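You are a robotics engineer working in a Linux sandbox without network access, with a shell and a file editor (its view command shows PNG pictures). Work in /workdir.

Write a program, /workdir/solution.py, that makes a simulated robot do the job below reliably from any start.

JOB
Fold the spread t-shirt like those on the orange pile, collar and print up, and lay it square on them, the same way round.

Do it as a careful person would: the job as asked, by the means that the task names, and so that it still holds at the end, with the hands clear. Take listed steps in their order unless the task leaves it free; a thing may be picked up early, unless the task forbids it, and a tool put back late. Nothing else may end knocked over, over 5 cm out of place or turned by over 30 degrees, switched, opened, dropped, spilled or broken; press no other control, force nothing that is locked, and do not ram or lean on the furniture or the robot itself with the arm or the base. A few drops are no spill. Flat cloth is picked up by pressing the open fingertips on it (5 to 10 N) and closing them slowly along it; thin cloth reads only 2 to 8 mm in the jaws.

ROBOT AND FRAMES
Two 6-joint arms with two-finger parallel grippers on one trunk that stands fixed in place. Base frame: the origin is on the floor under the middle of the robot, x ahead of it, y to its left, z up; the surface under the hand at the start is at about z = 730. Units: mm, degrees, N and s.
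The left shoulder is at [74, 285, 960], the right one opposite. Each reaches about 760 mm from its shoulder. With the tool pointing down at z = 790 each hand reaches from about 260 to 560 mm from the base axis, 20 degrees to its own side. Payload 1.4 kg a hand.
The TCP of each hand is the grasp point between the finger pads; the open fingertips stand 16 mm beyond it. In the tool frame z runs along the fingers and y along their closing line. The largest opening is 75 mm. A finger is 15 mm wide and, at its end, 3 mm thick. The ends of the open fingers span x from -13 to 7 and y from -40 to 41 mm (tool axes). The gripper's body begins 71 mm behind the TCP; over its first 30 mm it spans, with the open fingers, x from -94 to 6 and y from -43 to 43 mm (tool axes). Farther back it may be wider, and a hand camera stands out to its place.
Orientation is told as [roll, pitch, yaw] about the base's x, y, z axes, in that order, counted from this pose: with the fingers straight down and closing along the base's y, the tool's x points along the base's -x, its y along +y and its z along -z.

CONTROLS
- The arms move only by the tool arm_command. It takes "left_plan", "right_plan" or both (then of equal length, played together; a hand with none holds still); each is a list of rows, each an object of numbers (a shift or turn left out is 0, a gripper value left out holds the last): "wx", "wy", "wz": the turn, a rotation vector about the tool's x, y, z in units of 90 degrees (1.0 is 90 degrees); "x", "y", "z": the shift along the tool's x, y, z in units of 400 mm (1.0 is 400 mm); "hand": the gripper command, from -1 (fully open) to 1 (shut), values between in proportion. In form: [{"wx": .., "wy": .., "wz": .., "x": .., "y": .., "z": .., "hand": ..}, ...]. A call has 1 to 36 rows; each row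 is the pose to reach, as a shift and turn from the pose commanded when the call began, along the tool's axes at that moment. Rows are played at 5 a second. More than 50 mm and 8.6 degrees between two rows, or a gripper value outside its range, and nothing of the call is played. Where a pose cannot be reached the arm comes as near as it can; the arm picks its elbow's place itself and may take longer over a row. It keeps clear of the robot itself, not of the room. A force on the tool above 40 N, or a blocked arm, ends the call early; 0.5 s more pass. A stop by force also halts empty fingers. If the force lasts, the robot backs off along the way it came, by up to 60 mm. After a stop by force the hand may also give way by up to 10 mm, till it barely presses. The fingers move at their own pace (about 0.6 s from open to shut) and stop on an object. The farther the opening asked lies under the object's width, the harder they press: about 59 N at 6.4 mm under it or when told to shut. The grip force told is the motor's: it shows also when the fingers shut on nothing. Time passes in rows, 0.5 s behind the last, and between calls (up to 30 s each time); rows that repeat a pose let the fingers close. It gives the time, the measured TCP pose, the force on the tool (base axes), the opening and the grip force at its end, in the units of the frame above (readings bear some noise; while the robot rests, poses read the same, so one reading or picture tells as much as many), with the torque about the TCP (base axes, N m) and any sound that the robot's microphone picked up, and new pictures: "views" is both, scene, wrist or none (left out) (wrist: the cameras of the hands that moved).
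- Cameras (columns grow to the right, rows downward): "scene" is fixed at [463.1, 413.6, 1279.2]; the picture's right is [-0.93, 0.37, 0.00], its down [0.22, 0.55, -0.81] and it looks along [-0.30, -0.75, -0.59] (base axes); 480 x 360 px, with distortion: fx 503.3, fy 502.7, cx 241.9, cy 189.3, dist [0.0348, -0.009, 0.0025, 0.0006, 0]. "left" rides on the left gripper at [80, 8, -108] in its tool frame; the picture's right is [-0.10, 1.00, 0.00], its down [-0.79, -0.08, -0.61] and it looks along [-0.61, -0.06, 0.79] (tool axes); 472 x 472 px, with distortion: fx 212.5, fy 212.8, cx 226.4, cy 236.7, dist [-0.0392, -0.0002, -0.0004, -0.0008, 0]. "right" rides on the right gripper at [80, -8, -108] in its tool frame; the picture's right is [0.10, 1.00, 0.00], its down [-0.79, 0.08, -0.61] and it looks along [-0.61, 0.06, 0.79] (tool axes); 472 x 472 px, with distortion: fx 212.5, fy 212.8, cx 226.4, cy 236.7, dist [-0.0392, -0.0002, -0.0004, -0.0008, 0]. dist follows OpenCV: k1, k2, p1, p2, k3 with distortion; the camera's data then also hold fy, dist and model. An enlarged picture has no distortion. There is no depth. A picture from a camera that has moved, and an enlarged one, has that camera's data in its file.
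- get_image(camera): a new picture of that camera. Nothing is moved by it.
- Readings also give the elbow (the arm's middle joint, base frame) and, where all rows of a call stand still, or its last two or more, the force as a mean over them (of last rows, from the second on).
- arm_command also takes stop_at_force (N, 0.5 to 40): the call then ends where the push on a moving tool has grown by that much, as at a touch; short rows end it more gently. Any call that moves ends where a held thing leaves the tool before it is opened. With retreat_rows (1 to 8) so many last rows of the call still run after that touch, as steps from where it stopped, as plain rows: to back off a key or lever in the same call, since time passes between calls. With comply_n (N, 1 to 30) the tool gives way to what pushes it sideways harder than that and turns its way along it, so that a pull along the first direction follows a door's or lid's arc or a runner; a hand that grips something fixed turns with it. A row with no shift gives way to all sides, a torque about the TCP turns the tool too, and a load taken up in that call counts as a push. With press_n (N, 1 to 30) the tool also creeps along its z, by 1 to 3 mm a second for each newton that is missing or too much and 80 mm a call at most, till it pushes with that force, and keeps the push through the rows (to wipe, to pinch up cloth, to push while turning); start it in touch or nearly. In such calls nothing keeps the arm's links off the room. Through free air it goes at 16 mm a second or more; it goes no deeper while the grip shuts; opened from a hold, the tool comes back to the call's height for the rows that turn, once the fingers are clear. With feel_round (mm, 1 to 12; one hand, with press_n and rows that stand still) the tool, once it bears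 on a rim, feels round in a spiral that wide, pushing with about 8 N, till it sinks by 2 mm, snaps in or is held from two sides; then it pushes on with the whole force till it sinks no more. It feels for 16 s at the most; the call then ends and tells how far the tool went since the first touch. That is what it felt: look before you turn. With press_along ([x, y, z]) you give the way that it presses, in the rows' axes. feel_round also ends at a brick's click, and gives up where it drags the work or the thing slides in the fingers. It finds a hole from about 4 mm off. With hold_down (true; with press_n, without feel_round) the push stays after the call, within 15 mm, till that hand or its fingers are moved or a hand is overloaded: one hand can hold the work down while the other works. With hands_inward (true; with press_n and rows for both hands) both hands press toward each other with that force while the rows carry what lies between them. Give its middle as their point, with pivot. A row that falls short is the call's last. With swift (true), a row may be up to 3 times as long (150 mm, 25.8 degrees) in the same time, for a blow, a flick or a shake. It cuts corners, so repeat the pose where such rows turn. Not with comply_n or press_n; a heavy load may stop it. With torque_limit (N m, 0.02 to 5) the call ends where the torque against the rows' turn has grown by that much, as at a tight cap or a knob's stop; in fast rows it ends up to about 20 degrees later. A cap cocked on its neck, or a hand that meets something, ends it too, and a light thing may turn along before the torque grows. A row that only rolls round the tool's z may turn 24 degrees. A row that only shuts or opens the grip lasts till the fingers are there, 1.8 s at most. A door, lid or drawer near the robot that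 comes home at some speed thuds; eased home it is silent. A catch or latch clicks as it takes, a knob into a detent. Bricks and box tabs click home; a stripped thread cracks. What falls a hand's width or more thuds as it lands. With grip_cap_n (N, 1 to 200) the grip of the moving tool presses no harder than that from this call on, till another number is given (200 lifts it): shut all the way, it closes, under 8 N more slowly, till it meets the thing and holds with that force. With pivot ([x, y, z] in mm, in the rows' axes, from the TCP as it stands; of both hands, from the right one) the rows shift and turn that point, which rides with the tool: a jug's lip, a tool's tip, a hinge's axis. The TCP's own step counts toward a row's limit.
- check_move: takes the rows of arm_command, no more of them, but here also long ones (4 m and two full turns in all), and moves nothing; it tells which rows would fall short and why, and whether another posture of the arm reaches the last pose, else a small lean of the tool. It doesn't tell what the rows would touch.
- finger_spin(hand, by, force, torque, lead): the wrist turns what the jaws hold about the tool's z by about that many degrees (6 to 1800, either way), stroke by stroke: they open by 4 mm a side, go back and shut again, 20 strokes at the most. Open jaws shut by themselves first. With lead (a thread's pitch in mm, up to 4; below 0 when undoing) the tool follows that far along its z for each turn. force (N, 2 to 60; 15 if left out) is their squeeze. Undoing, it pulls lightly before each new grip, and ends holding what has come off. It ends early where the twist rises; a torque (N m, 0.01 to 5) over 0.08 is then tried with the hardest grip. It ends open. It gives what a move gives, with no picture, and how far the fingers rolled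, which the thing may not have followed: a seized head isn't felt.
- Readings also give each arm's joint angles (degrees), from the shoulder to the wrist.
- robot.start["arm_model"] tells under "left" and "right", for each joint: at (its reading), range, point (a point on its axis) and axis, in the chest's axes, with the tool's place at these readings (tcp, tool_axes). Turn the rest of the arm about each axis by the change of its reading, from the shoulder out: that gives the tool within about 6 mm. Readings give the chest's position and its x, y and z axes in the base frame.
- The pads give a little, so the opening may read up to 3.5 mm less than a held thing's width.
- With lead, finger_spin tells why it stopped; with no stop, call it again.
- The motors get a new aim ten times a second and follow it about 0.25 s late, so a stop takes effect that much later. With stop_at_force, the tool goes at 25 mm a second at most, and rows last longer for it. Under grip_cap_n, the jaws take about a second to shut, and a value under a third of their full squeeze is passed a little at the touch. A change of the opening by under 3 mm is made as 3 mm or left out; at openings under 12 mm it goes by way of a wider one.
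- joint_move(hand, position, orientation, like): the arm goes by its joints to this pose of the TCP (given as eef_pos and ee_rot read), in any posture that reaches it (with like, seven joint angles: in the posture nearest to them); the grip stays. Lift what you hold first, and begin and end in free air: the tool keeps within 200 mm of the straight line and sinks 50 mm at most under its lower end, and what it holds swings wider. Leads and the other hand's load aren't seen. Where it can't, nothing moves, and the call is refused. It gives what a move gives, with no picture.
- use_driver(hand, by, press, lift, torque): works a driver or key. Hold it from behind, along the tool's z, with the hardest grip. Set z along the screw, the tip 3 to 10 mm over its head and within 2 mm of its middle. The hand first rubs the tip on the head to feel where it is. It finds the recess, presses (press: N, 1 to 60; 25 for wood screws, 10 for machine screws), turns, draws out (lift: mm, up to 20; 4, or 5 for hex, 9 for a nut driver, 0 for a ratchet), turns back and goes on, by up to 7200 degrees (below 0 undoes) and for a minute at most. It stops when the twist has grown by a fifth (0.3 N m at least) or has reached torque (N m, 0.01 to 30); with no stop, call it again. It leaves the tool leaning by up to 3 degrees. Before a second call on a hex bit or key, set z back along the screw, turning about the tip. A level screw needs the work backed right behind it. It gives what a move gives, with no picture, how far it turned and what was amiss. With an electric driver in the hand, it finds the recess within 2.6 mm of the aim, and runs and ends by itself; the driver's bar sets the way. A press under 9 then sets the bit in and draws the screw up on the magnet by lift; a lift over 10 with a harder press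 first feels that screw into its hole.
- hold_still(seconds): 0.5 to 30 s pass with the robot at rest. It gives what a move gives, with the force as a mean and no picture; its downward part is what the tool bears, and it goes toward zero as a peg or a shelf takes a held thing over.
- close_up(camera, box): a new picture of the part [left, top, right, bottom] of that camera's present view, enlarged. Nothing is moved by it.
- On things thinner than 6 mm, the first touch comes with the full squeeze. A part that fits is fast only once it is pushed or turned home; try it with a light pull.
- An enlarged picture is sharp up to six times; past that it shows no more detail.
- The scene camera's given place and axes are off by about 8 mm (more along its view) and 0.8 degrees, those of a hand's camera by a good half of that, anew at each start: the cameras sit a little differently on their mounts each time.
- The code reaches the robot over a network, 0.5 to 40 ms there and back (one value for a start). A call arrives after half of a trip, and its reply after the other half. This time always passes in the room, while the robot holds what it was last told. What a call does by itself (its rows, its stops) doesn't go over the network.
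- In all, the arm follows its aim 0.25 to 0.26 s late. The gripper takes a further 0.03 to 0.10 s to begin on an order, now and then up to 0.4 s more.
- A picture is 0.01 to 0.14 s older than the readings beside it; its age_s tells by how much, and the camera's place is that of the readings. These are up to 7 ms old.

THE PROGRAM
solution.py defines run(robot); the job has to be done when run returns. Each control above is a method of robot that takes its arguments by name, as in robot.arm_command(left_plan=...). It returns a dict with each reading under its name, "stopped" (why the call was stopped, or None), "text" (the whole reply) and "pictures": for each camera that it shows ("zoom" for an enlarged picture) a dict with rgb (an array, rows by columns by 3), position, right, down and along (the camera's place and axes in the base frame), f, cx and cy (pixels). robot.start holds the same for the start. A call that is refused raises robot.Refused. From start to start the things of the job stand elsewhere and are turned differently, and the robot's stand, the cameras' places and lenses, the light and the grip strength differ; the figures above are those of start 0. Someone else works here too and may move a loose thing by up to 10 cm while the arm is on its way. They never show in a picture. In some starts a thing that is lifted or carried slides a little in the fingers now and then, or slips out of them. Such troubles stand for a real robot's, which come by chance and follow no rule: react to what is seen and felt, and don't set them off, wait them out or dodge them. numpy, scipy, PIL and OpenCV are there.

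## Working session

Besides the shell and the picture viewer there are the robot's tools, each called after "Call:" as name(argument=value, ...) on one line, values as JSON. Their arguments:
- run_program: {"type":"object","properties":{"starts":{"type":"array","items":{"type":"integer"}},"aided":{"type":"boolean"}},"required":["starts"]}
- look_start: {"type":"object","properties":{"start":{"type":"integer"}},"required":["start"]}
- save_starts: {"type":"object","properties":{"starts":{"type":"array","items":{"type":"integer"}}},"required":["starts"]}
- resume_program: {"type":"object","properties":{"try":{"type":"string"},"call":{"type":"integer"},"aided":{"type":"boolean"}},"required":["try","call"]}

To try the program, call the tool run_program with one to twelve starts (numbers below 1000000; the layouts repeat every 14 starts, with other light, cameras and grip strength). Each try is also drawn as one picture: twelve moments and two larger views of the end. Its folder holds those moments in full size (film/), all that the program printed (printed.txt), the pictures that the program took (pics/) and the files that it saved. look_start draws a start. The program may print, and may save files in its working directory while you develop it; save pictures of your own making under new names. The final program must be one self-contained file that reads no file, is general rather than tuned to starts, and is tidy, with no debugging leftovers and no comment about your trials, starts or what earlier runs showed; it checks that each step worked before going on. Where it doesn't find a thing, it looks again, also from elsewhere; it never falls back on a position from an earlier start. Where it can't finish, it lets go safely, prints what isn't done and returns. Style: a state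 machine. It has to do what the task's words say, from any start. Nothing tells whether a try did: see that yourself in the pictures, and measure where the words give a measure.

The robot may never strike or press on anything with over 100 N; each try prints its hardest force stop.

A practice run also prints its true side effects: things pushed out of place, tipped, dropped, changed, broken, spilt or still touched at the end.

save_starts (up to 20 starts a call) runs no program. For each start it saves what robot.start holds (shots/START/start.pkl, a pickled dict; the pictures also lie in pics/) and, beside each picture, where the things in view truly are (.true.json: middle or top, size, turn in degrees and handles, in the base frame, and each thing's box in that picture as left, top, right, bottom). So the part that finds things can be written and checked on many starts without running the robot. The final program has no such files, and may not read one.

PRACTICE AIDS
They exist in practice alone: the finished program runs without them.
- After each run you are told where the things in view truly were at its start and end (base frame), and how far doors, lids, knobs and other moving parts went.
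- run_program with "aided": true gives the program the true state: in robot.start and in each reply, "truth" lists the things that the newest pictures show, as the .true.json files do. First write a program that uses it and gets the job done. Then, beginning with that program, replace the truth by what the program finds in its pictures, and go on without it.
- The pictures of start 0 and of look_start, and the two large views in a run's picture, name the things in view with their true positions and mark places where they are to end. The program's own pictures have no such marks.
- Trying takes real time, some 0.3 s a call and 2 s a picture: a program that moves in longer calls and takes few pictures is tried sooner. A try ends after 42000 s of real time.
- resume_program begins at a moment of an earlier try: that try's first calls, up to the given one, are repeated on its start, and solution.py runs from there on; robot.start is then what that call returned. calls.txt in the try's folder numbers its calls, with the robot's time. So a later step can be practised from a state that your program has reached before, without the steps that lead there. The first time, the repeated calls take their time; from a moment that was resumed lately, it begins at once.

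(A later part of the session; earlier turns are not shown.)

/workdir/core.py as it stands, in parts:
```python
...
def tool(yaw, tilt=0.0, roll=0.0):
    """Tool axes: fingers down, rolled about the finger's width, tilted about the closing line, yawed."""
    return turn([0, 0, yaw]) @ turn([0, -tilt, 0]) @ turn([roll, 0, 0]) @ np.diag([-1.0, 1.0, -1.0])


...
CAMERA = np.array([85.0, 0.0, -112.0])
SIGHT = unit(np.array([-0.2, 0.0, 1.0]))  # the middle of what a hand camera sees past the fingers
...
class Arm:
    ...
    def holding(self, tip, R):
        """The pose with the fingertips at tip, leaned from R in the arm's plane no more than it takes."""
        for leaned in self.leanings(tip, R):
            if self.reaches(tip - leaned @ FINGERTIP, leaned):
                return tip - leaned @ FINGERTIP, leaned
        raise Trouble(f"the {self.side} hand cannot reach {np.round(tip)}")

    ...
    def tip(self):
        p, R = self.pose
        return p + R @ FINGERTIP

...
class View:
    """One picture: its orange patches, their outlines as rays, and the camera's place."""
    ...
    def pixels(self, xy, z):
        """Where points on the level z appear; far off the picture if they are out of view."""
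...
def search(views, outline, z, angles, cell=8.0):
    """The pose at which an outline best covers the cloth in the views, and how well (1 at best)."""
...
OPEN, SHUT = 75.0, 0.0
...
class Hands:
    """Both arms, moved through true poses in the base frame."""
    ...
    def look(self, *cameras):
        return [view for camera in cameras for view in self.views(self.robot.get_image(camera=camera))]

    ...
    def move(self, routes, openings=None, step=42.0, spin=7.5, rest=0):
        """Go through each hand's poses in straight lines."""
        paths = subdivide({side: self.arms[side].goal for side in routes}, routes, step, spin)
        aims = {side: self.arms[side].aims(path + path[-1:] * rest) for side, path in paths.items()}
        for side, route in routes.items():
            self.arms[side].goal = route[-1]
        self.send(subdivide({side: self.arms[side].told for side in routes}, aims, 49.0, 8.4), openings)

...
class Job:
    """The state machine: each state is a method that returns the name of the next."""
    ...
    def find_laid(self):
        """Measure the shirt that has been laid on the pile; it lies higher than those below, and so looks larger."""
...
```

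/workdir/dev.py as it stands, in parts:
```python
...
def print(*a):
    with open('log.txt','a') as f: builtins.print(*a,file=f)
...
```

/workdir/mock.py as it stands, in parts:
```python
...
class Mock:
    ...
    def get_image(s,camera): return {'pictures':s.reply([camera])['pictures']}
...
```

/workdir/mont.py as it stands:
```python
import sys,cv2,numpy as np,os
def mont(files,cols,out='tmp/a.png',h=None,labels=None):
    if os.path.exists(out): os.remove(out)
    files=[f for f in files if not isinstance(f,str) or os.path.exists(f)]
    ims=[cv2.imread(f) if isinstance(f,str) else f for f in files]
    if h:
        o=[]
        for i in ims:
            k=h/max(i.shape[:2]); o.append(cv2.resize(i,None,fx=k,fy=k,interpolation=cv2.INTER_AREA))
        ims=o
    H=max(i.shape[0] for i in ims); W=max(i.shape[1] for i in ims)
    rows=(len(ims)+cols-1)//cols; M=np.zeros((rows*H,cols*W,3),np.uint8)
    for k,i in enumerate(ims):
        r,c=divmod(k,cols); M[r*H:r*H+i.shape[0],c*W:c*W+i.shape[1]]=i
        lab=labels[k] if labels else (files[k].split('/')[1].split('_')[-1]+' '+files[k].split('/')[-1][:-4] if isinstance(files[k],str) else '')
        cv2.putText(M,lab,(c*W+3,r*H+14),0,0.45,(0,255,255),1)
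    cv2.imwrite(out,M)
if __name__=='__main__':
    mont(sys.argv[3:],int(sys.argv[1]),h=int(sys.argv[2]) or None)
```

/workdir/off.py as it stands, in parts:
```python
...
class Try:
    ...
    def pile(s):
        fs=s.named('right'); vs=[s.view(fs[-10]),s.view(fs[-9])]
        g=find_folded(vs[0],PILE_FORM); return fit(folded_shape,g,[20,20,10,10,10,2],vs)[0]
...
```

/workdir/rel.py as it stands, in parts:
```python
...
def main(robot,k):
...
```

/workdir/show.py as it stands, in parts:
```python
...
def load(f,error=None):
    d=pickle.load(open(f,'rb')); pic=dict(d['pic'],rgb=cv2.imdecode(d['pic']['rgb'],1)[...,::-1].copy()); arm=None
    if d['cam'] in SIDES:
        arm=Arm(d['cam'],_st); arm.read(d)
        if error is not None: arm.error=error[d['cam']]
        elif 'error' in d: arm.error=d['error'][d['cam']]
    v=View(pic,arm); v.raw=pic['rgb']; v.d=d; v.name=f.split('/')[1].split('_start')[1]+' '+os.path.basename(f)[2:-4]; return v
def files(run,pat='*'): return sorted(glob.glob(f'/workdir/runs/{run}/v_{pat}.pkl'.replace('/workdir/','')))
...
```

```bash
cd /workdir && cat res.py | head -120; cat tmp/sol_res.py
```

```text
"""Resuming a clean try: rebuild the calibration from its survey pictures, then experiment."""
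import os,re,glob,json,pickle,numpy as np,cv2
from core import *
import core, wrap as W
def rebuild(robot,source):
    start=int(re.search(r'start(\d+)',os.getcwd()).group(1)); d=f'/workdir/runs/{source}_start{start}'
    core.Job.note=lambda self,*a: W.log('  >',*a); core.Job.note_look=lambda self,*c: self.hands.look(*c)
    spy=W.Spy(robot); spy.start=dict(robot.start,pictures={}); job=Job(spy); spy.job=job; spy.state='res'
    cache=d+'/errors.pkl'
    if not os.path.exists(cache):
        mounts={}
        for side,arm in job.arms.items():
            pic=robot.get_image(camera=side)['pictures'][side]; p,R=arm.reading
            mounts[side]=R.T@(np.array(pic['position'])-p),R.T@np.array([pic['right'],pic['down'],pic['along']]).T
        views=[]; keep={s:(a.reading,a.opening) for s,a in job.arms.items()}
        for f in sorted(glob.glob(d+'/pics/*.png'))[:10]:
            pic=json.load(open(f[:-3]+'json')); pic['rgb']=cv2.imread(f)[...,::-1].copy(); side=f[:-4].split('_')[-1]; arm=job.arms.get(side)
            if arm:
                R=np.array([pic['right'],pic['down'],pic['along']]).T@mounts[side][1].T; U,_,V=np.linalg.svd(R); R=U@V
                arm.reading=np.array(pic['position'])-R@mounts[side][0],R; arm.opening=75
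            views.append(View(pic,arm))
        pose=search(views[3:6],mirrored(PATTERN),CLOTH,range(-180,180,6))[0]
        shirt=fit(spread_shape,pose,[40,40,10],views[3:6],rough=20.0)[0]
        _,errors,agree=fit(spread_shape,shirt,[40,40,10],views,learn=True); W.log('agree',agree)
        for s,a in job.arms.items(): a.reading,a.opening=keep[s]
        pickle.dump({a.side:e for a,e in errors.items()},open(cache,'wb'))
    for s,e in pickle.load(open(cache,'rb')).items():
        a=job.arms[s]; a.error=e; a.goal=a.pose; W.log(s,e)
    return job,spy
def zoom(job,spy,point,name,r=45):
    v=job.hands.look('scene')[0]; c=v.pixels(np.array([point[:2]]),point[2])[0]
    box=[int(np.clip(c[0]-r*1.33,0,480-2.66*r)),int(np.clip(c[1]-r,0,360-2*r))]; box+=[box[0]+int(2.66*r),box[1]+2*r]
    cv2.imwrite(name+'.png',spy.r.close_up(camera='scene',box=box)['pictures']['zoom']['rgb'][...,::-1])
def bundle_look(job,m):
    hands=job.hands; l=hands.arms['left']; hands.go({'left':l.holding(l.tip+(0,150,60),tool(-10))}); hands.go({'left':PARK['left']})
    hands.go({'right':hands.arms['right'].viewing(at(m[:2]-(-10,35),CLOTH),0,300)},{'right':OPEN},rest=1); hands.look('right')
def stepwise(robot,source):
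    job,spy=rebuild(robot,source); hands,arms=job.hands,job.arms
    m=(arms['left'].tip+arms['right'].tip)/2; k=[0]
    def shot(): zoom(job,spy,m+(0,0,15),'z_%02d'%k[0],55); hands.look('left','right'); k[0]+=1
    shot(); hands.grip(dict.fromkeys(SIDES,18.0)); shot()
    goals={s:arms[s].goal for s in SIDES}
    for share,z in ((0.5,None),(1,None),(1.1,35),(0.9,60),(0.5,110)):
        poses={}
        for s,(outward,lift) in BRUSH.items():
            p,R=goals[s]; poses[s]=arms[s].holding(p+R@FINGERTIP+at(heading(90+outward)*45*share,z or lift),R)
        hands.go(poses,step=28.0); shot()
    bundle_look(job,m)
def run_number(): return int(re.search(r'(\d+)_',os.path.basename(os.getcwd())).group(1))
def assume_lag(arm,came_from):
    p,R=arm.pose; d=wrap(arm.posture(p,R)[0]-arm.posture(p+came_from,R)[0])
    arm.lag=np.clip(d,-FRICTION_LAG,FRICTION_LAG); arm.told=arm.nudged(*arm.reading,arm.lag); W.log('told-reading',arm.side,arm.told[0]-arm.reading[0])
LEFT=[(22,12),(45,12),(50,35),(22,110)]
RELEASES={0:(18,[(22,17),(45,17),(50,35),(22,110)]),
          1:(18,[(0,16),(45,30),(50,45),(22,110)]),
          2:(18,[(-8,20),(-12,45),(-8,70),(0,110)]),
          3:(30,[(22,25),(45,25),(50,40),(22,110)]),
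          4:(38,[(22,28),(45,28),(50,43),(22,110)]),
          5:(30,[(22,31),(45,31),(50,45),(22,110)]),
          6:(38,[(22,21),(45,21),(50,38),(22,110)])}
def release_variant(robot,source,k):
    job,spy=rebuild(robot,source); hands,arms=job.hands,job.arms; W.log('variant',k,RELEASES[k])
    for a in arms.values(): assume_lag(a,np.array([0,-8,32.]))
    m=(arms['left'].tip+arms['right'].tip)/2
    hands.look('right')
    op,way=RELEASES[k]; hands.grip({'left':18.0,'right':float(op)})
    routes={}
    for s,w in (('left',LEFT),('right',way)):
        p,R=arms[s].goal; routes[s]=[arms[s].holding(p+R@FINGERTIP+at(heading(90+BRUSH[s][0])*f,z),R) for f,z in w]
    hands.move({s:r[:2] for s,r in routes.items()},step=28.0); hands.look('right')
    hands.move({s:r[2:] for s,r in routes.items()},step=28.0)
    bundle_look(job,m)
def restore(robot,source):
    job,spy=rebuild(robot,source); start=int(re.search(r'start(\d+)',os.getcwd()).group(1)); d=f'/workdir/runs/{source}_start{start}'
    job.pile,job.shirt=pickle.load(open(d+'/things.pkl','rb')); job.shape=folded_shape; job.hands.reset(); return job,spy
def carry_variant(robot,source,changes,stepwise=False,pace=(28.0,20.0),smooth=False):
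    job,spy=restore(robot,source); hands=job.hands; W.log('variant',changes)
    for k,x in changes.items(): setattr(core,k,x)
    core.Job.note_look=lambda self,*c: None
    look_at,move=job.look_at,hands.move; job.find_pile=lambda:None; job.look_at=lambda s:[]; job.locate=lambda *a:None; k=[0]
    def stepped(routes,openings=None,**kw):
        if not(job.arms['right'].holds and len(routes['right'])>=4): return move(routes,openings,**kw)
        for pose in routes['right']:
            move({'right':[pose]},openings,**{**kw,'rest':0}); hands.look('right'); zoom(job,spy,job.arms['right'].tip+(50,0,-30),'z_%02d'%k[0],50); k[0]+=1
    def paced(routes,openings=None,**kw):
        if job.arms['right'].holds and len(routes['right'])>=4:
            kw['step']=pace[spy.state=='lay']; kw['spin']=min(7.5,7.5*kw['step']/20)
        return move(routes,openings,**kw)
    hands.move=stepped if stepwise else paced; W.log('pace',pace)
    spy.state='carry'; job.carry(); job.look_at=look_at; spy.state='lay'; job.lay(); hands.move=move; spy.state='laid'; W.log('LAID at call',spy.n); job.find_laid()
def spread(job,centre,direction,widths,roll,force,height=6.0,slide=0.0):
    """open the fingers on the cloth; the hand slides along direction by this share of the widening"""
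    arm,hands=job.arms['right'],job.hands; sign=1 if direction%360<180 else -1
    p,R=arm.touching(at(centre,PILE_TOP+height),direction%180-90,roll=sign*roll)
    ws=np.linspace(*widths,7)[1:]
    hands.go({'right':raised((p,R),55)},{'right':float(widths[0])}); hands.press({'right':(p,R)},force)
    hands.slide({'right':[sign*R[:,1]*slide*(STROKE_LAG+(w-widths[0])/2) for w in ws]},{'right':ws})
    hands.go({'right':raised(arm.goal,55)},step=28.0)
def smooth_variant(robot,source,before=(),after=(),strokes=True):
    job,spy=restore(robot,source); W.log('variant',before,after); spy.state='smooth'
    start=int(re.search(r'start(\d+)',os.getcwd()).group(1)); laid=job.find_laid()
    def extra(items):
        for (u,v),d,*rest in items: spread(job,place(job.pile,(local(job.pile,place(laid,(laid[3],0)))[0]+u,v)),job.pile[2]+d,*rest)
    extra(before)
    if strokes:
        for uv,direction in STROKES: job.stroke(place(laid,np.add(uv,(laid[3],0))),laid[2]+direction)
    extra(after); spy.state='laid'; job.find_laid()
def pat(job,u,sign,stop,height,opening=75.0,start=45.0):
    """push the side at sign*v in to stop mm outside the pile's edge"""
    arm,hands=job.arms['right'],job.hands; pile=job.pile
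    def pose(v,z): return arm.touching(at(place(pile,(u,sign*(pile[4]/2+v+9))),PILE_TOP+z),wrap(pile[2]+90))
    a,b=pose(start,height),pose(stop,height); W.log('pat',a[0],b[0],turn_of(a[1]@tool(0).T))
    hands.go({'right':raised(a,70)},{'right':opening}); hands.go({'right':a},step=25.0); hands.look('right')
    hands.go({'right':b},step=8.0); hands.look('right')
    hands.move({'right':[pose(stop+20,height),pose(stop+25,height+70)]},step=25.0)
def pat_variant(robot,source,pats,neck=True):
    job,spy=restore(robot,source); W.log('variant',pats); spy.state='smooth'; laid=job.find_laid()
    if neck: spread(job,place(job.pile,(local(job.pile,place(laid,(laid[3],0)))[0]-135,-5)),job.pile[2]+90,(15,62),8,5,6.0,1.0)
    for p in pats: pat(job,*p)
    spy.state='laid'; job.find_laid()
import sys; sys.path.insert(0,'/workdir')
import res
L=[(28,12),(55,12),(60,35),(40,110)]
V={104:dict(openings=(18,40),ways=(L,[(35,24),(70,24),(77,42),(50,110)]),skew=5,steps=False,sideways=(30,15)),
   105:dict(openings=(18,30),ways=(L,[(35,18),(70,18),(77,38),(50,110)]),skew=5,steps=False,sideways=(30,5)),
   106:dict(openings=(18,40),ways=(res.LEFT,[(22,26),(45,26),(50,42),(22,110)]),skew=5,steps=False,second=(35,-85,25,30))}
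def run(robot): res.watch_release(robot,'093',**V[res.run_number()])
```

```bash
cd /workdir && ls runs/081_start192 | head -40; python mont.py 5 300 runs/081_start192/z_*.png; grep "after call" runs/107_start205/log.txt runs/107_start200/log.txt runs/107_start198/log.txt | grep -E "carry|lay|smooth"; grep "> pile \[" runs/107_start*/log.txt | awk 'NR%2==0'
```

```text
calls.txt
film
film.png
log.txt
pics
printed.txt
solution.py
trace.pkl
v_000_start_right.pkl
v_001_carry_right.pkl
v_002_carry_right.pkl
v_003_carry_scene.pkl
v_004_carry_right.pkl
v_005_carry_scene.pkl
v_006_carry_right.pkl
v_007_carry_scene.pkl
v_008_carry_right.pkl
v_009_carry_scene.pkl
v_010_carry_right.pkl
v_011_carry_scene.pkl
v_012_lay_right.pkl
v_013_lay_right.pkl
v_014_lay_scene.pkl
v_015_lay_right.pkl
v_016_lay_scene.pkl
v_017_lay_right.pkl
v_018_lay_scene.pkl
v_019_lay_right.pkl
v_020_lay_scene.pkl
v_021_lay_right.pkl
v_022_lay_scene.pkl
v_023_laid_right.pkl
v_024_laid_right.pkl
z_00.png
z_01.png
z_02.png
z_03.png
z_04.png
z_05.png
z_06.png
runs/107_start205/log.txt:== carry after call 114
runs/107_start205/log.txt:== lay after call 137
runs/107_start205/log.txt:== smooth after call 143
runs/107_start200/log.txt:== carry after call 140
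runs/107_start200/log.txt:== lay after call 162
runs/107_start200/log.txt:== smooth after call 168
runs/107_start198/log.txt:== carry after call 116
runs/107_start198/log.txt:== lay after call 138
runs/107_start198/log.txt:== smooth after call 144
runs/107_start196/log.txt:  > pile [ 400.3 -531.  -180.   190.6  164.4  785.8] 1.0
runs/107_start197/log.txt:  > pile [ 504.6 -375.3 -179.9  189.5  161.7  786. ] 1.0
runs/107_start198/log.txt:  > pile [ 399.1 -328.8 -180.7  187.7  161.   786. ] 1.0
runs/107_start199/log.txt:  > pile [ 501.9 -329.5 -180.7  188.4  160.2  786. ] 1.0
runs/107_start200/log.txt:  > pile [ 395.3 -481.  -180.2  191.4  163.1  786.3] 1.0
runs/107_start201/log.txt:  > pile [ 503.9 -382.1 -179.9  189.1  162.1  785.9] 1.0
runs/107_start202/log.txt:  > pile [ 499.6 -326.2 -179.8  190.3  162.5  786.1] 1.0
runs/107_start203/log.txt:  > pile [ 413.2 -365.  -179.5  187.7  162.2  785.8] 1.0
runs/107_start204/log.txt:  > pile [ 453.5 -426.3 -179.8  190.5  163.3  786. ] 1.0
runs/107_start205/log.txt:  > pile [ 406.7 -465.3 -178.7  187.6  163.1  785.7] 1.0
runs/107_start206/log.txt:  > pile [ 464.4 -511.8 -179.1  188.3  164.2  785.7] 1.0
runs/107_start207/log.txt:  > pile [ 454.3 -372.2 -179.7  189.1  162.3  785.9] 1.0
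```

View /workdir/tmp/a.png

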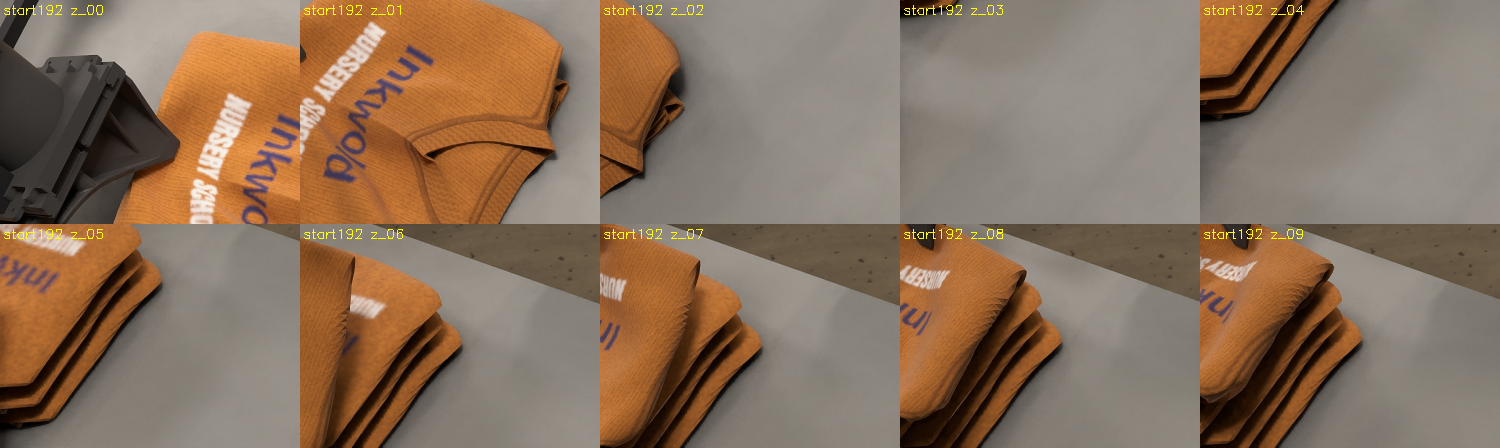

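```bash
cd /workdir && python - <<'EOF'
from show import *
ims=[];lab=[]
for s in range(196,208):
    F=files(f'107_start{s}','*lay_right')
    v=load(F[0]); ims.append(v.raw[...,::-1] if False else v.raw); lab.append(str(s))
mont([i[:330,40:430] for i in ims],4,labels=lab)
EOF
cat p2_arm.py | sed -n 60,166p; cat show.py
```

```text
                np.array([UP, across, across, across, swing, z]))

    def clears(self, p, R):
        """True if the pose keeps the hand off the robot's stand and off the foot of its own arm."""
        centres = p + HAND_BALLS[:, :3] @ R.T
        stand = np.linalg.norm(centres - np.clip(centres, *SHELF), axis=1)
        foot = np.linalg.norm(centres - np.clip(centres, at(self.base, 0), at(self.base, FOOT_TOP)), axis=1) - FOOT_RADIUS
        return bool(np.all(np.minimum(stand, foot) > HAND_BALLS[:, 3] + 10))

    def reaches(self, p, R):
        """True if the pose is clear and leaves room at every joint."""
        angles = self.posture(p, R)[0]
        return bool(self.clears(p, R) and angles[2] > 30 and np.all(angles > self.limits[:, 0] + 7)
                    and np.all(angles < self.limits[:, 1] - 7))

    def leanings(self, p, R):
        axis = cross(unit(at(p - self.base, 0)), UP)
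        return (turn(axis * lean) @ R for lean in sorted(range(-40, 70, 2), key=abs))

    def touching(self, tip, yaw, most=46, roll=0.0):
        """The most upright pose with the fingertips at tip and room above it, or None."""
        for tilt in sorted(range(-30, most + 1, 2), key=abs):
            R = tool(yaw, 0, roll) @ turn([0, -tilt, 0])
            p = tip - R @ FINGERTIP + UP * 10 * abs(R[2, 0])
            if all(self.reaches(p + UP * lift, R) for lift in (-25, 0, 60)):
                return p, R
        return None

    def holding(self, tip, R):
        """The pose with the fingertips at tip, leaned from R in the arm's plane no more than it takes."""
        for leaned in self.leanings(tip, R):
            if self.reaches(tip - leaned @ FINGERTIP, leaned):
                return tip - leaned @ FINGERTIP, leaned
        raise Trouble(f"the {self.side} hand cannot reach {np.round(tip)}")

    def viewing(self, point, yaw, distance):
        """A pose from which the hand's camera has the point in plain view."""
        for R in self.leanings(point, tool(yaw)):
            p = point - R @ (SIGHT * distance + CAMERA)
            if self.reaches(p, R):
                return p, R
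        raise Trouble(f"the {self.side} camera cannot be brought over {np.round(point)}")

    def balls(self, p, R):
        """Centres and radii of balls that cover the arm."""
        _, (_, shoulder, elbow, end, wrist, _), axes = self.posture(p, R)
        chain = np.vstack([np.linspace(shoulder, elbow, 5), np.linspace(elbow, end, 7), wrist, wrist + 40 * axes[4]])
        return (np.vstack([chain, p + HAND_BALLS[:, :3] @ R.T]),
                np.r_[[42] * 5, [35] * 6, 45, 40, 40, HAND_BALLS[:, 3]])

    def twists(self, p, R, point):
        """6 x 6: the turn (degrees) of the tool and the shift of a point on it, per degree of each joint."""
        _, points, axes = self.posture(p, R)
        return np.vstack([axes.T, np.radians(np.cross(axes, point - points)).T])

    def nudged(self, p, R, joints):
        step = self.twists(p, R, p) @ joints
        return p + step[3:], turn(step[:3]) @ R

    def read(self, reply):
        R = Rotation.from_euler("xyz", reply[self.side + "_ee_rot"], degrees=True).as_matrix() @ tool(0)
        self.reading = np.array(reply[self.side + "_eef_pos"], float), R
        self.angles = reply[self.side + "_joint angles"]
        self.opening = reply[self.side + "_opening"]
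        self.force = np.array(reply[self.side + "_force"], float)

    @property
    def pose(self):
        """Where the tool truly is."""
        return self.nudged(*self.reading, self.error[:6])

    @property
    def tip(self):
        p, R = self.pose
        return p + R @ FINGERTIP

    @property
    def holds(self):
        """True if the fingers are shut with cloth between them."""
        return 0.3 < self.opening < 10

    def aims(self, poses):
        """What to command for these true poses, allowing for the joints' offsets and friction."""
        before, result = self.posture(*self.pose)[0], []
        for p, R in poses:
            angles = self.posture(p, R)[0]
            self.lag = np.clip(self.lag + wrap(angles - before), -FRICTION_LAG, FRICTION_LAG)
            result.append(self.nudged(p, R, self.lag - self.error[:6]))
            before = angles
        return result

    def bearing_down(self, pose, force):
        """The command that, instead of this one, pushes the fingertips straight down with this much more force."""
        lever = np.degrees(self.twists(*self.reading, self.reading[0] + self.reading[1] @ FINGERTIP)[5]) / 1000
        return self.nudged(*pose, -COMPLIANCE * lever * force)

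    def row(self, p, R):
        shift = self.told[1].T @ (p - self.told[0]) / 400
        spin = turn_of(self.told[1].T @ R) / 90
        return {key: float(value) for key, value in zip(("x", "y", "z", "wx", "wy", "wz"), (*shift, *spin))}


def gap(arms, poses):
    """The least distance between the two arms in these poses."""
    (a, ra), (b, rb) = (arms[side].balls(*poses[side]) for side in SIDES)
    return (np.linalg.norm(a[:, None] - b, axis=2) - ra[:, None] - rb).min()

import pickle,glob,sys,os,cv2,numpy as np
from core import *
from mont import mont
np.set_printoptions(precision=1,suppress=True,linewidth=200)
_st=pickle.load(open('/workdir/shots/0/start.pkl','rb'))
def load(f,error=None):
    d=pickle.load(open(f,'rb')); pic=dict(d['pic'],rgb=cv2.imdecode(d['pic']['rgb'],1)[...,::-1].copy()); arm=None
    if d['cam'] in SIDES:
        arm=Arm(d['cam'],_st); arm.read(d)
        if error is not None: arm.error=error[d['cam']]
        elif 'error' in d: arm.error=d['error'][d['cam']]
    v=View(pic,arm); v.raw=pic['rgb']; v.d=d; v.name=f.split('/')[1].split('_start')[1]+' '+os.path.basename(f)[2:-4]; return v
def files(run,pat='*'): return sorted(glob.glob(f'/workdir/runs/{run}/v_{pat}.pkl'.replace('/workdir/','')))
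def draw(v,shapes=(),edges=True):
    im=v.raw[...,::-1].copy()
    if edges and len(v.edge):
        for p in v.pixels(v.ground(v.edge,733),733): cv2.circle(im,(int(round(p[0])),int(round(p[1]))),1,(0,255,0),-1)
    for poly,z in shapes:
        pts=np.vstack([np.linspace(a,b,12) for a,b in zip(poly,np.roll(poly,-1,0))]); px=v.pixels(pts,z)
        for a,b in zip(px[:-1],px[1:]):
            if a[0]!=-9 and b[0]!=-9: cv2.line(im,tuple(np.round(a).astype(int).tolist()),tuple(np.round(b).astype(int).tolist()),(255,255,0),1)
    return im
def top(views,z,x0,x1,y0,y1,res=1.0):
    """orthophoto, +x up, +y left; each point from the view that sees it most steeply"""
    xy=np.stack(np.meshgrid(np.arange(x1,x0,-res),np.arange(y1,y0,-res),indexing='ij'),-1).astype(float)
    out=np.zeros(xy.shape[:2]+(3,),np.uint8); best=np.full(xy.shape[:2],1e9)
    for v in views:
        px=v.pixels(xy,z); im=cv2.remap(v.raw,px[...,0],px[...,1],cv2.INTER_LINEAR); seen=cv2.remap(1-v.hidden,px[...,0],px[...,1],cv2.INTER_NEAREST)>0
        d=np.linalg.norm(xy-v.camera()[0][:2],axis=2); m=seen&(d<best); out[m]=im[m][:,::-1]; best[m]=d[m]
    return out
if __name__=='__main__':
    vs=[load(f) for a in sys.argv[3:] for f in files(*a.split(':'))]
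    mont([v.raw[...,::-1] for v in vs],int(sys.argv[1]),h=int(sys.argv[2]) or None,labels=[v.name for v in vs])
```

View /workdir/tmp/a.png

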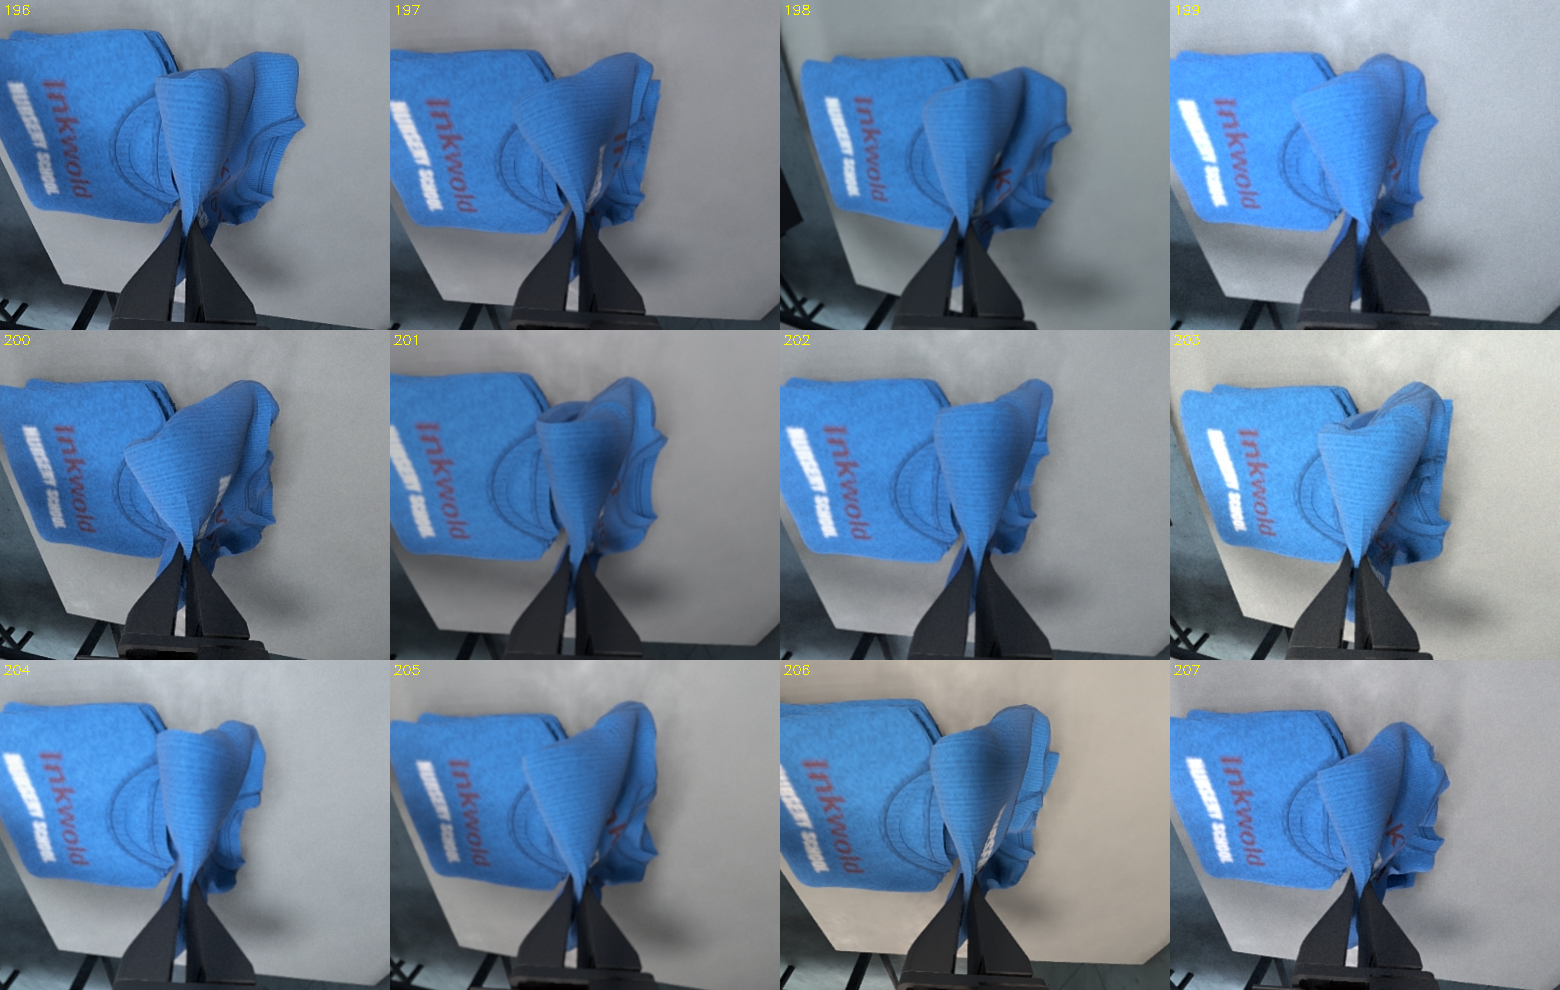

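```bash
cd /workdir && cat > res2.py <<'EOF'
"""Resuming aided tries (run 107) at carry or smooth with changed constants."""
import os,re,numpy as np,cv2
import core, wrap as W
from core import *
W.SOURCE='107'
def run_number(): return int(re.search(r'(\d+)_',os.path.basename(os.getcwd())).group(1))
def observe(job,k=[0]):
    arm=job.arms['left']; pic=job.hands.robot.r.get_image(camera='left')['pictures']['left']
    v=View(pic,arm); c=v.pixels(np.array([job.arms['right'].tip[:2]+(45,0)]),800)[0]; r=62
    box=[int(np.clip(c[0]-r,0,472-2*r)),int(np.clip(c[1]-r,0,472-2*r))]; box+=[box[0]+2*r,box[1]+2*r]
    cv2.imwrite('z_%02d.png'%k[0],job.hands.robot.r.close_up(camera='left',box=box)['pictures']['zoom']['rgb'][...,::-1]); k[0]+=1
    job.hands.look('right')
def carry(robot,stepwise=False,until='smooth',**changes):
    for k,x in changes.items(): setattr(core,k,x)
    W.log('variant',changes)
    if stepwise:
        bite=Job.bite
        def watched(job):
            bite(job); hands=job.hands; move=hands.move; left=job.arms['left']
            def stepped(routes,openings=None,**kw):
                if not(job.arms['right'].holds and len(routes.get('right',()))>=4): return move(routes,openings,**kw)
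                first=len(routes['right'])==len(core.CARRYING)+1 and not hasattr(job,'seen')
                for i,pose in enumerate(routes['right']):
                    move({'right':[pose]},openings,**{**kw,'rest':0})
                    if first and i==1:
                        job.seen=1; move({'left':[left.holding(np.array([600.,job.pile[1]+400,860]),tool(-105,25))]},{'left':OPEN})
                    if not first or i>=1: observe(job)
            Hands.move=lambda self,routes,openings=None,**kw: stepped(routes,openings,**kw)
        Job.bite=watched
    lay=Job.lay
    def laid(job):
        r=lay(job); job.find_laid(); return r
    if until=='smooth': Job.lay=laid
    W.main(robot,until=until)
EOF
cat > solution.py <<'EOF'
import sys; sys.path.insert(0,'/workdir')
import res2
def run(robot): res2.carry(robot,stepwise=True)
EOF
python - <<'EOF'
import pickle,glob
from core import *
t,s,b=pickle.load(open('runs/107_start205/state_07_carry.pkl','rb')); job=pickle.loads(b); print(t,job.pile,job.shirt)
p,R=job.arms['left'].holding(np.array([600.,job.pile[1]+400,860]),tool(-105,25)); print(p,R@SIGHT,p+R@CAMERA)
EOF
sed -n 110,118p runs/107_start205/calls.txt | cut -c1-120
```

```text
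126.2 [ 410.2496122  -463.87269383 -178.53063225  189.08281254  164.73508244
  785.70107837] [462.16986808 102.61890725 -80.62065935 182.         172.65778204
 745.        ]
[597.31108066 -51.24646811 869.91706292] [ 0.15936972 -0.78282574 -0.60148579] [606.81043313  84.18805342 906.47185304]
110 117.9 s arm_command
111 119.8 s arm_command
112 121.7 s arm_command
113 123.6 s arm_command
114 126.2 s arm_command
115 129.9 s arm_command
116 129.9 s get_image
117 132.4 s arm_command
118 132.4 s get_image
```

Call:
resume_program(try="107_start205", call=114, aided=true)

```text
start 205: the program ran to its end; ended at 178 s after 68 calls; force stops 0; side effects: none; picture: runs/108_start205/film.png
truly, at the start (base frame, mm): orange t-shirt middle [432.0, -45.0, 732.0], its own corners (two of the hem, then the upper outer ends) [[616.0, -221.0, 732.0], [655.0, 78.0, 733.0], [362.0, 197.0, 733.0], [302.0, -260.0, 733.0]], the middle of its top edge [254.0, -21.0, 732.0], 100% lying open; folded orange t-shirt middle [312.0, -471.0, 781.0], turned -90.0 degrees; folded orange t-shirt middle [318.0, -473.0, 760.0], turned -89.0 degrees; folded orange t-shirt middle [312.0, -468.0, 740.0], turned -91.0 degrees
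truly, at the end (base frame, mm): orange t-shirt middle [300.0, -468.0, 803.0], its own corners (two of the hem, then the upper outer ends) [[387.0, -451.0, 800.0], [393.0, -497.0, 798.0], [319.0, -428.0, 816.0], [315.0, -449.0, 799.0]], the middle of its top edge [388.0, -477.0, 816.0], 27% lying open; folded orange t-shirt middle [312.0, -471.0, 781.0], turned -90.0 degrees; folded orange t-shirt middle [318.0, -473.0, 760.0], turned -89.0 degrees; folded orange t-shirt middle [312.0, -468.0, 740.0], turned -91.0 degrees
end smooth t=178 real=298
```

```bash
cd /workdir; sed -n '/> bite/,$p' runs/108_start205/log.txt | cut -c1-150; python mont.py 4 380 runs/108_start205/z_*.png
```

```text
  > bite 17.77 0.62
  #22 t150.8 r58 r tip[519,-54,757] err[1,0,2] told[-3,-2,-7] F[-8,0,2] op 4.6/8 
      T mid [495 -12 744] top 778 neck [465  72 742] hem [452  59 493  79] slv [447  -4 473  -8]
  #23 t153.1 r81 r tip[512,-302,765] err[4,1,0] told[-7,-5,-6] F[-8,2,0] op 4.6/7 
      T mid [ 497 -256  746] top 785 neck [ 485 -167  744] hem [ 470 -177  516 -166] slv [ 452 -239  478 -247]
  #24 t156.8 r118 l tip[602,-66,858] err[1,-1,-2] told[-5,-3,-7] F[-5,3,-1] op 74.9/0 
  #26 t159.1 r144 r tip[528,-414,773] err[-3,3,-7] told[5,-9,12] F[5,-2,-2] op 4.6/8 
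      T mid [ 527 -370  748] top 797 neck [ 548 -284  743] hem [ 529 -288  577 -295] slv [ 491 -337  512 -355]
  #28 t161.2 r173 r tip[489,-470,837] err[1,2,-5] told[-2,-6,9] F[-3,1,-1] op 4.6/7 
      T mid [ 500 -460  778] top 861 neck [ 556 -429  737] hem [ 539 -415  568 -454] slv [ 491 -414  487 -446]
  #30 t162.5 r188 r tip[427,-473,867] err[1,1,-3] told[-7,-3,8] F[5,-2,-1] op 4.6/7 
      T mid [ 433 -471  799] top 891 neck [ 476 -470  737] hem [ 467 -449  479 -496] slv [ 442 -426  426 -454]
== lay after call 31
  > pile in place 1.0
  #33 t164.1 r208 r tip[366,-478,879] err[1,-2,-3] told[-1,1,6] F[4,-2,0] op 4.6/7 
      T mid [ 396 -476  818] top 904 neck [ 461 -477  752] hem [ 434 -455  444 -500] slv [ 418 -433  402 -456]
  #35 t165.6 r227 r tip[302,-474,873] err[-3,2,-2] told[4,-3,4] F[2,-2,0] op 4.6/7 
      T mid [ 340 -472  825] top 900 neck [ 427 -480  800] hem [ 413 -451  418 -502] slv [ 359 -430  345 -454]
  #37 t166.8 r243 r tip[265,-473,842] err[-7,4,-3] told[7,-5,5] F[1,-2,0] op 4.3/7 
      T mid [ 315 -469  812] top 869 neck [ 409 -477  807] hem [ 396 -449  401 -500] slv [ 337 -427  325 -450]
  #39 t167.9 r257 r tip[247,-472,812] err[-6,5,-5] told[4,-1,-1] F[0,0,1] op 4.3/7 
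      T mid [ 305 -468  805] top 838 neck [ 396 -478  815] hem [ 390 -451  395 -498] slv [ 326 -427  319 -449]
  #41 t168.8 r270 r tip[239,-475,805] err[-3,3,-3] told[1,1,-2] F[1,0,1] op 4.6/7 
      T mid [ 299 -469  804] top 831 neck [ 387 -479  817] hem [ 386 -451  392 -497] slv [ 317 -430  315 -450]
  #45 t170.0 r287 r tip[240,-476,806] err[-2,2,-2] told[0,3,-3] F[1,0,2] op 40.3/0 
  #46 t172.2 r292 r tip[208,-481,928] err[-1,-3,-1] told[1,1,9] F[1,1,-2] op 40.3/0 
  #47 t175.5 r294 r tip[321,-459,993] err[-1,1,-3] told[1,-2,2] F[-3,2,-2] op 74.9/0 
  #49 t177.9 r296 r tip[337,-498,927] err[2,-3,0] told[0,0,-7] F[1,0,1] op 74.9/0 
  > laid [-6.8 14.5  3.6 -3.3  7.8 30.2] 35.69 1.0
```

View /workdir/tmp/a.png

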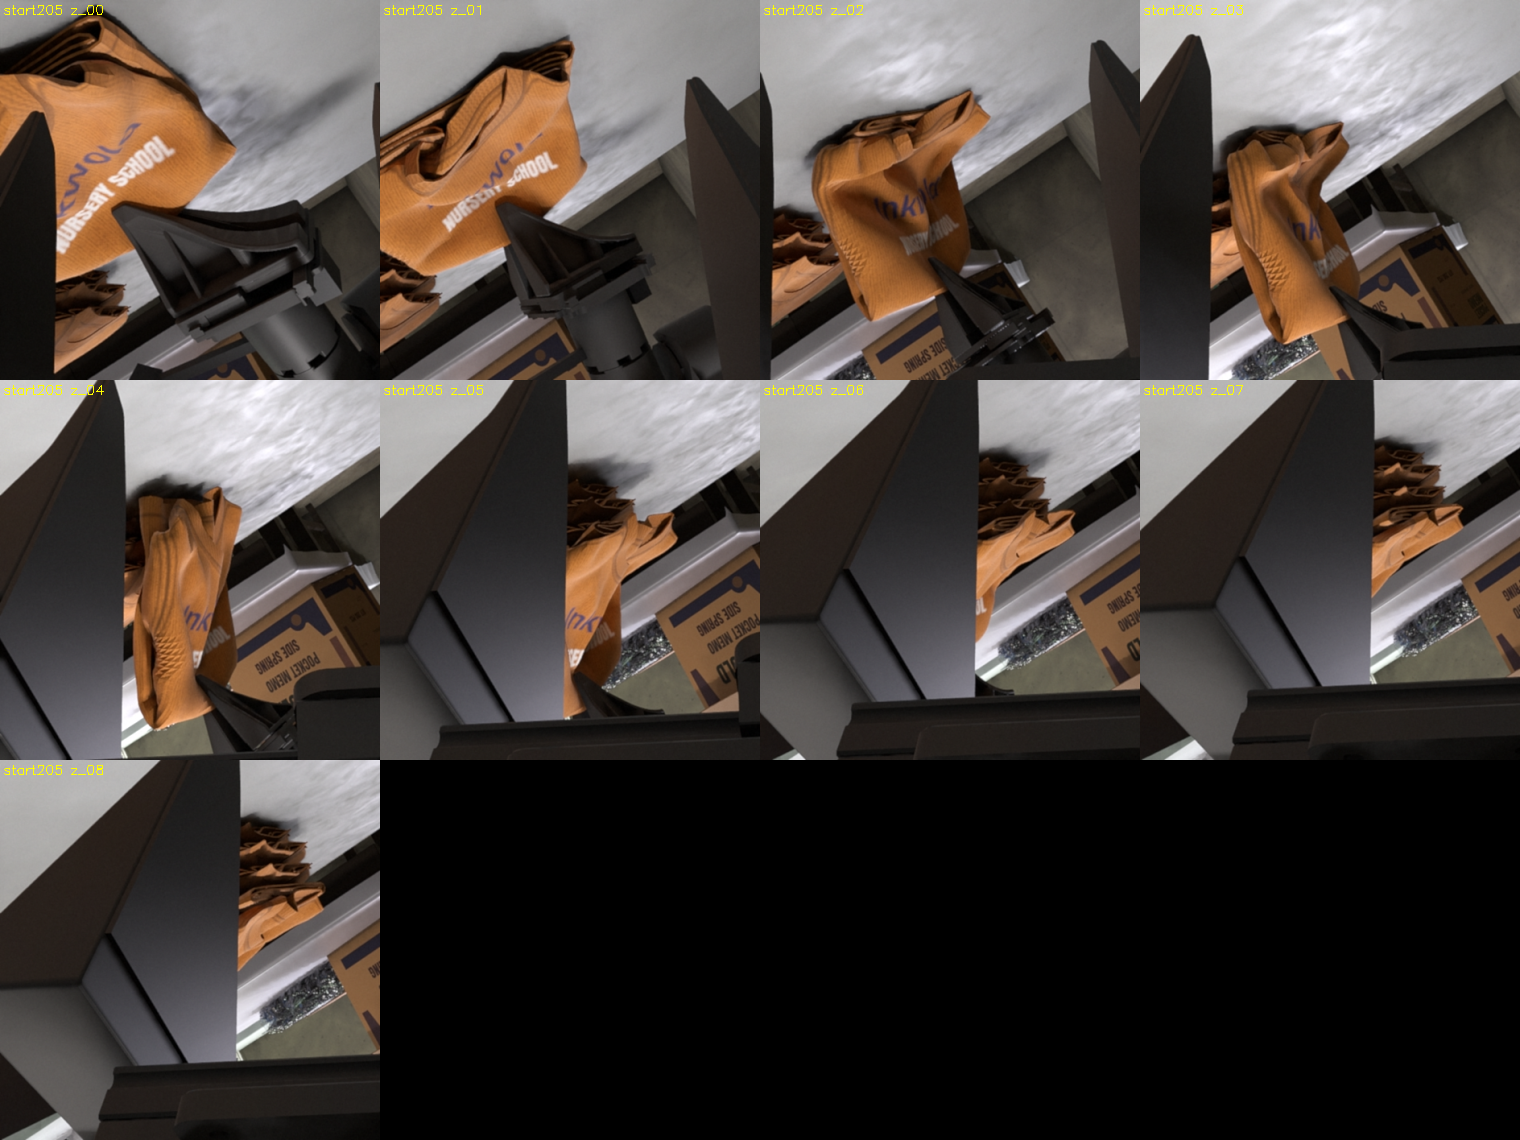

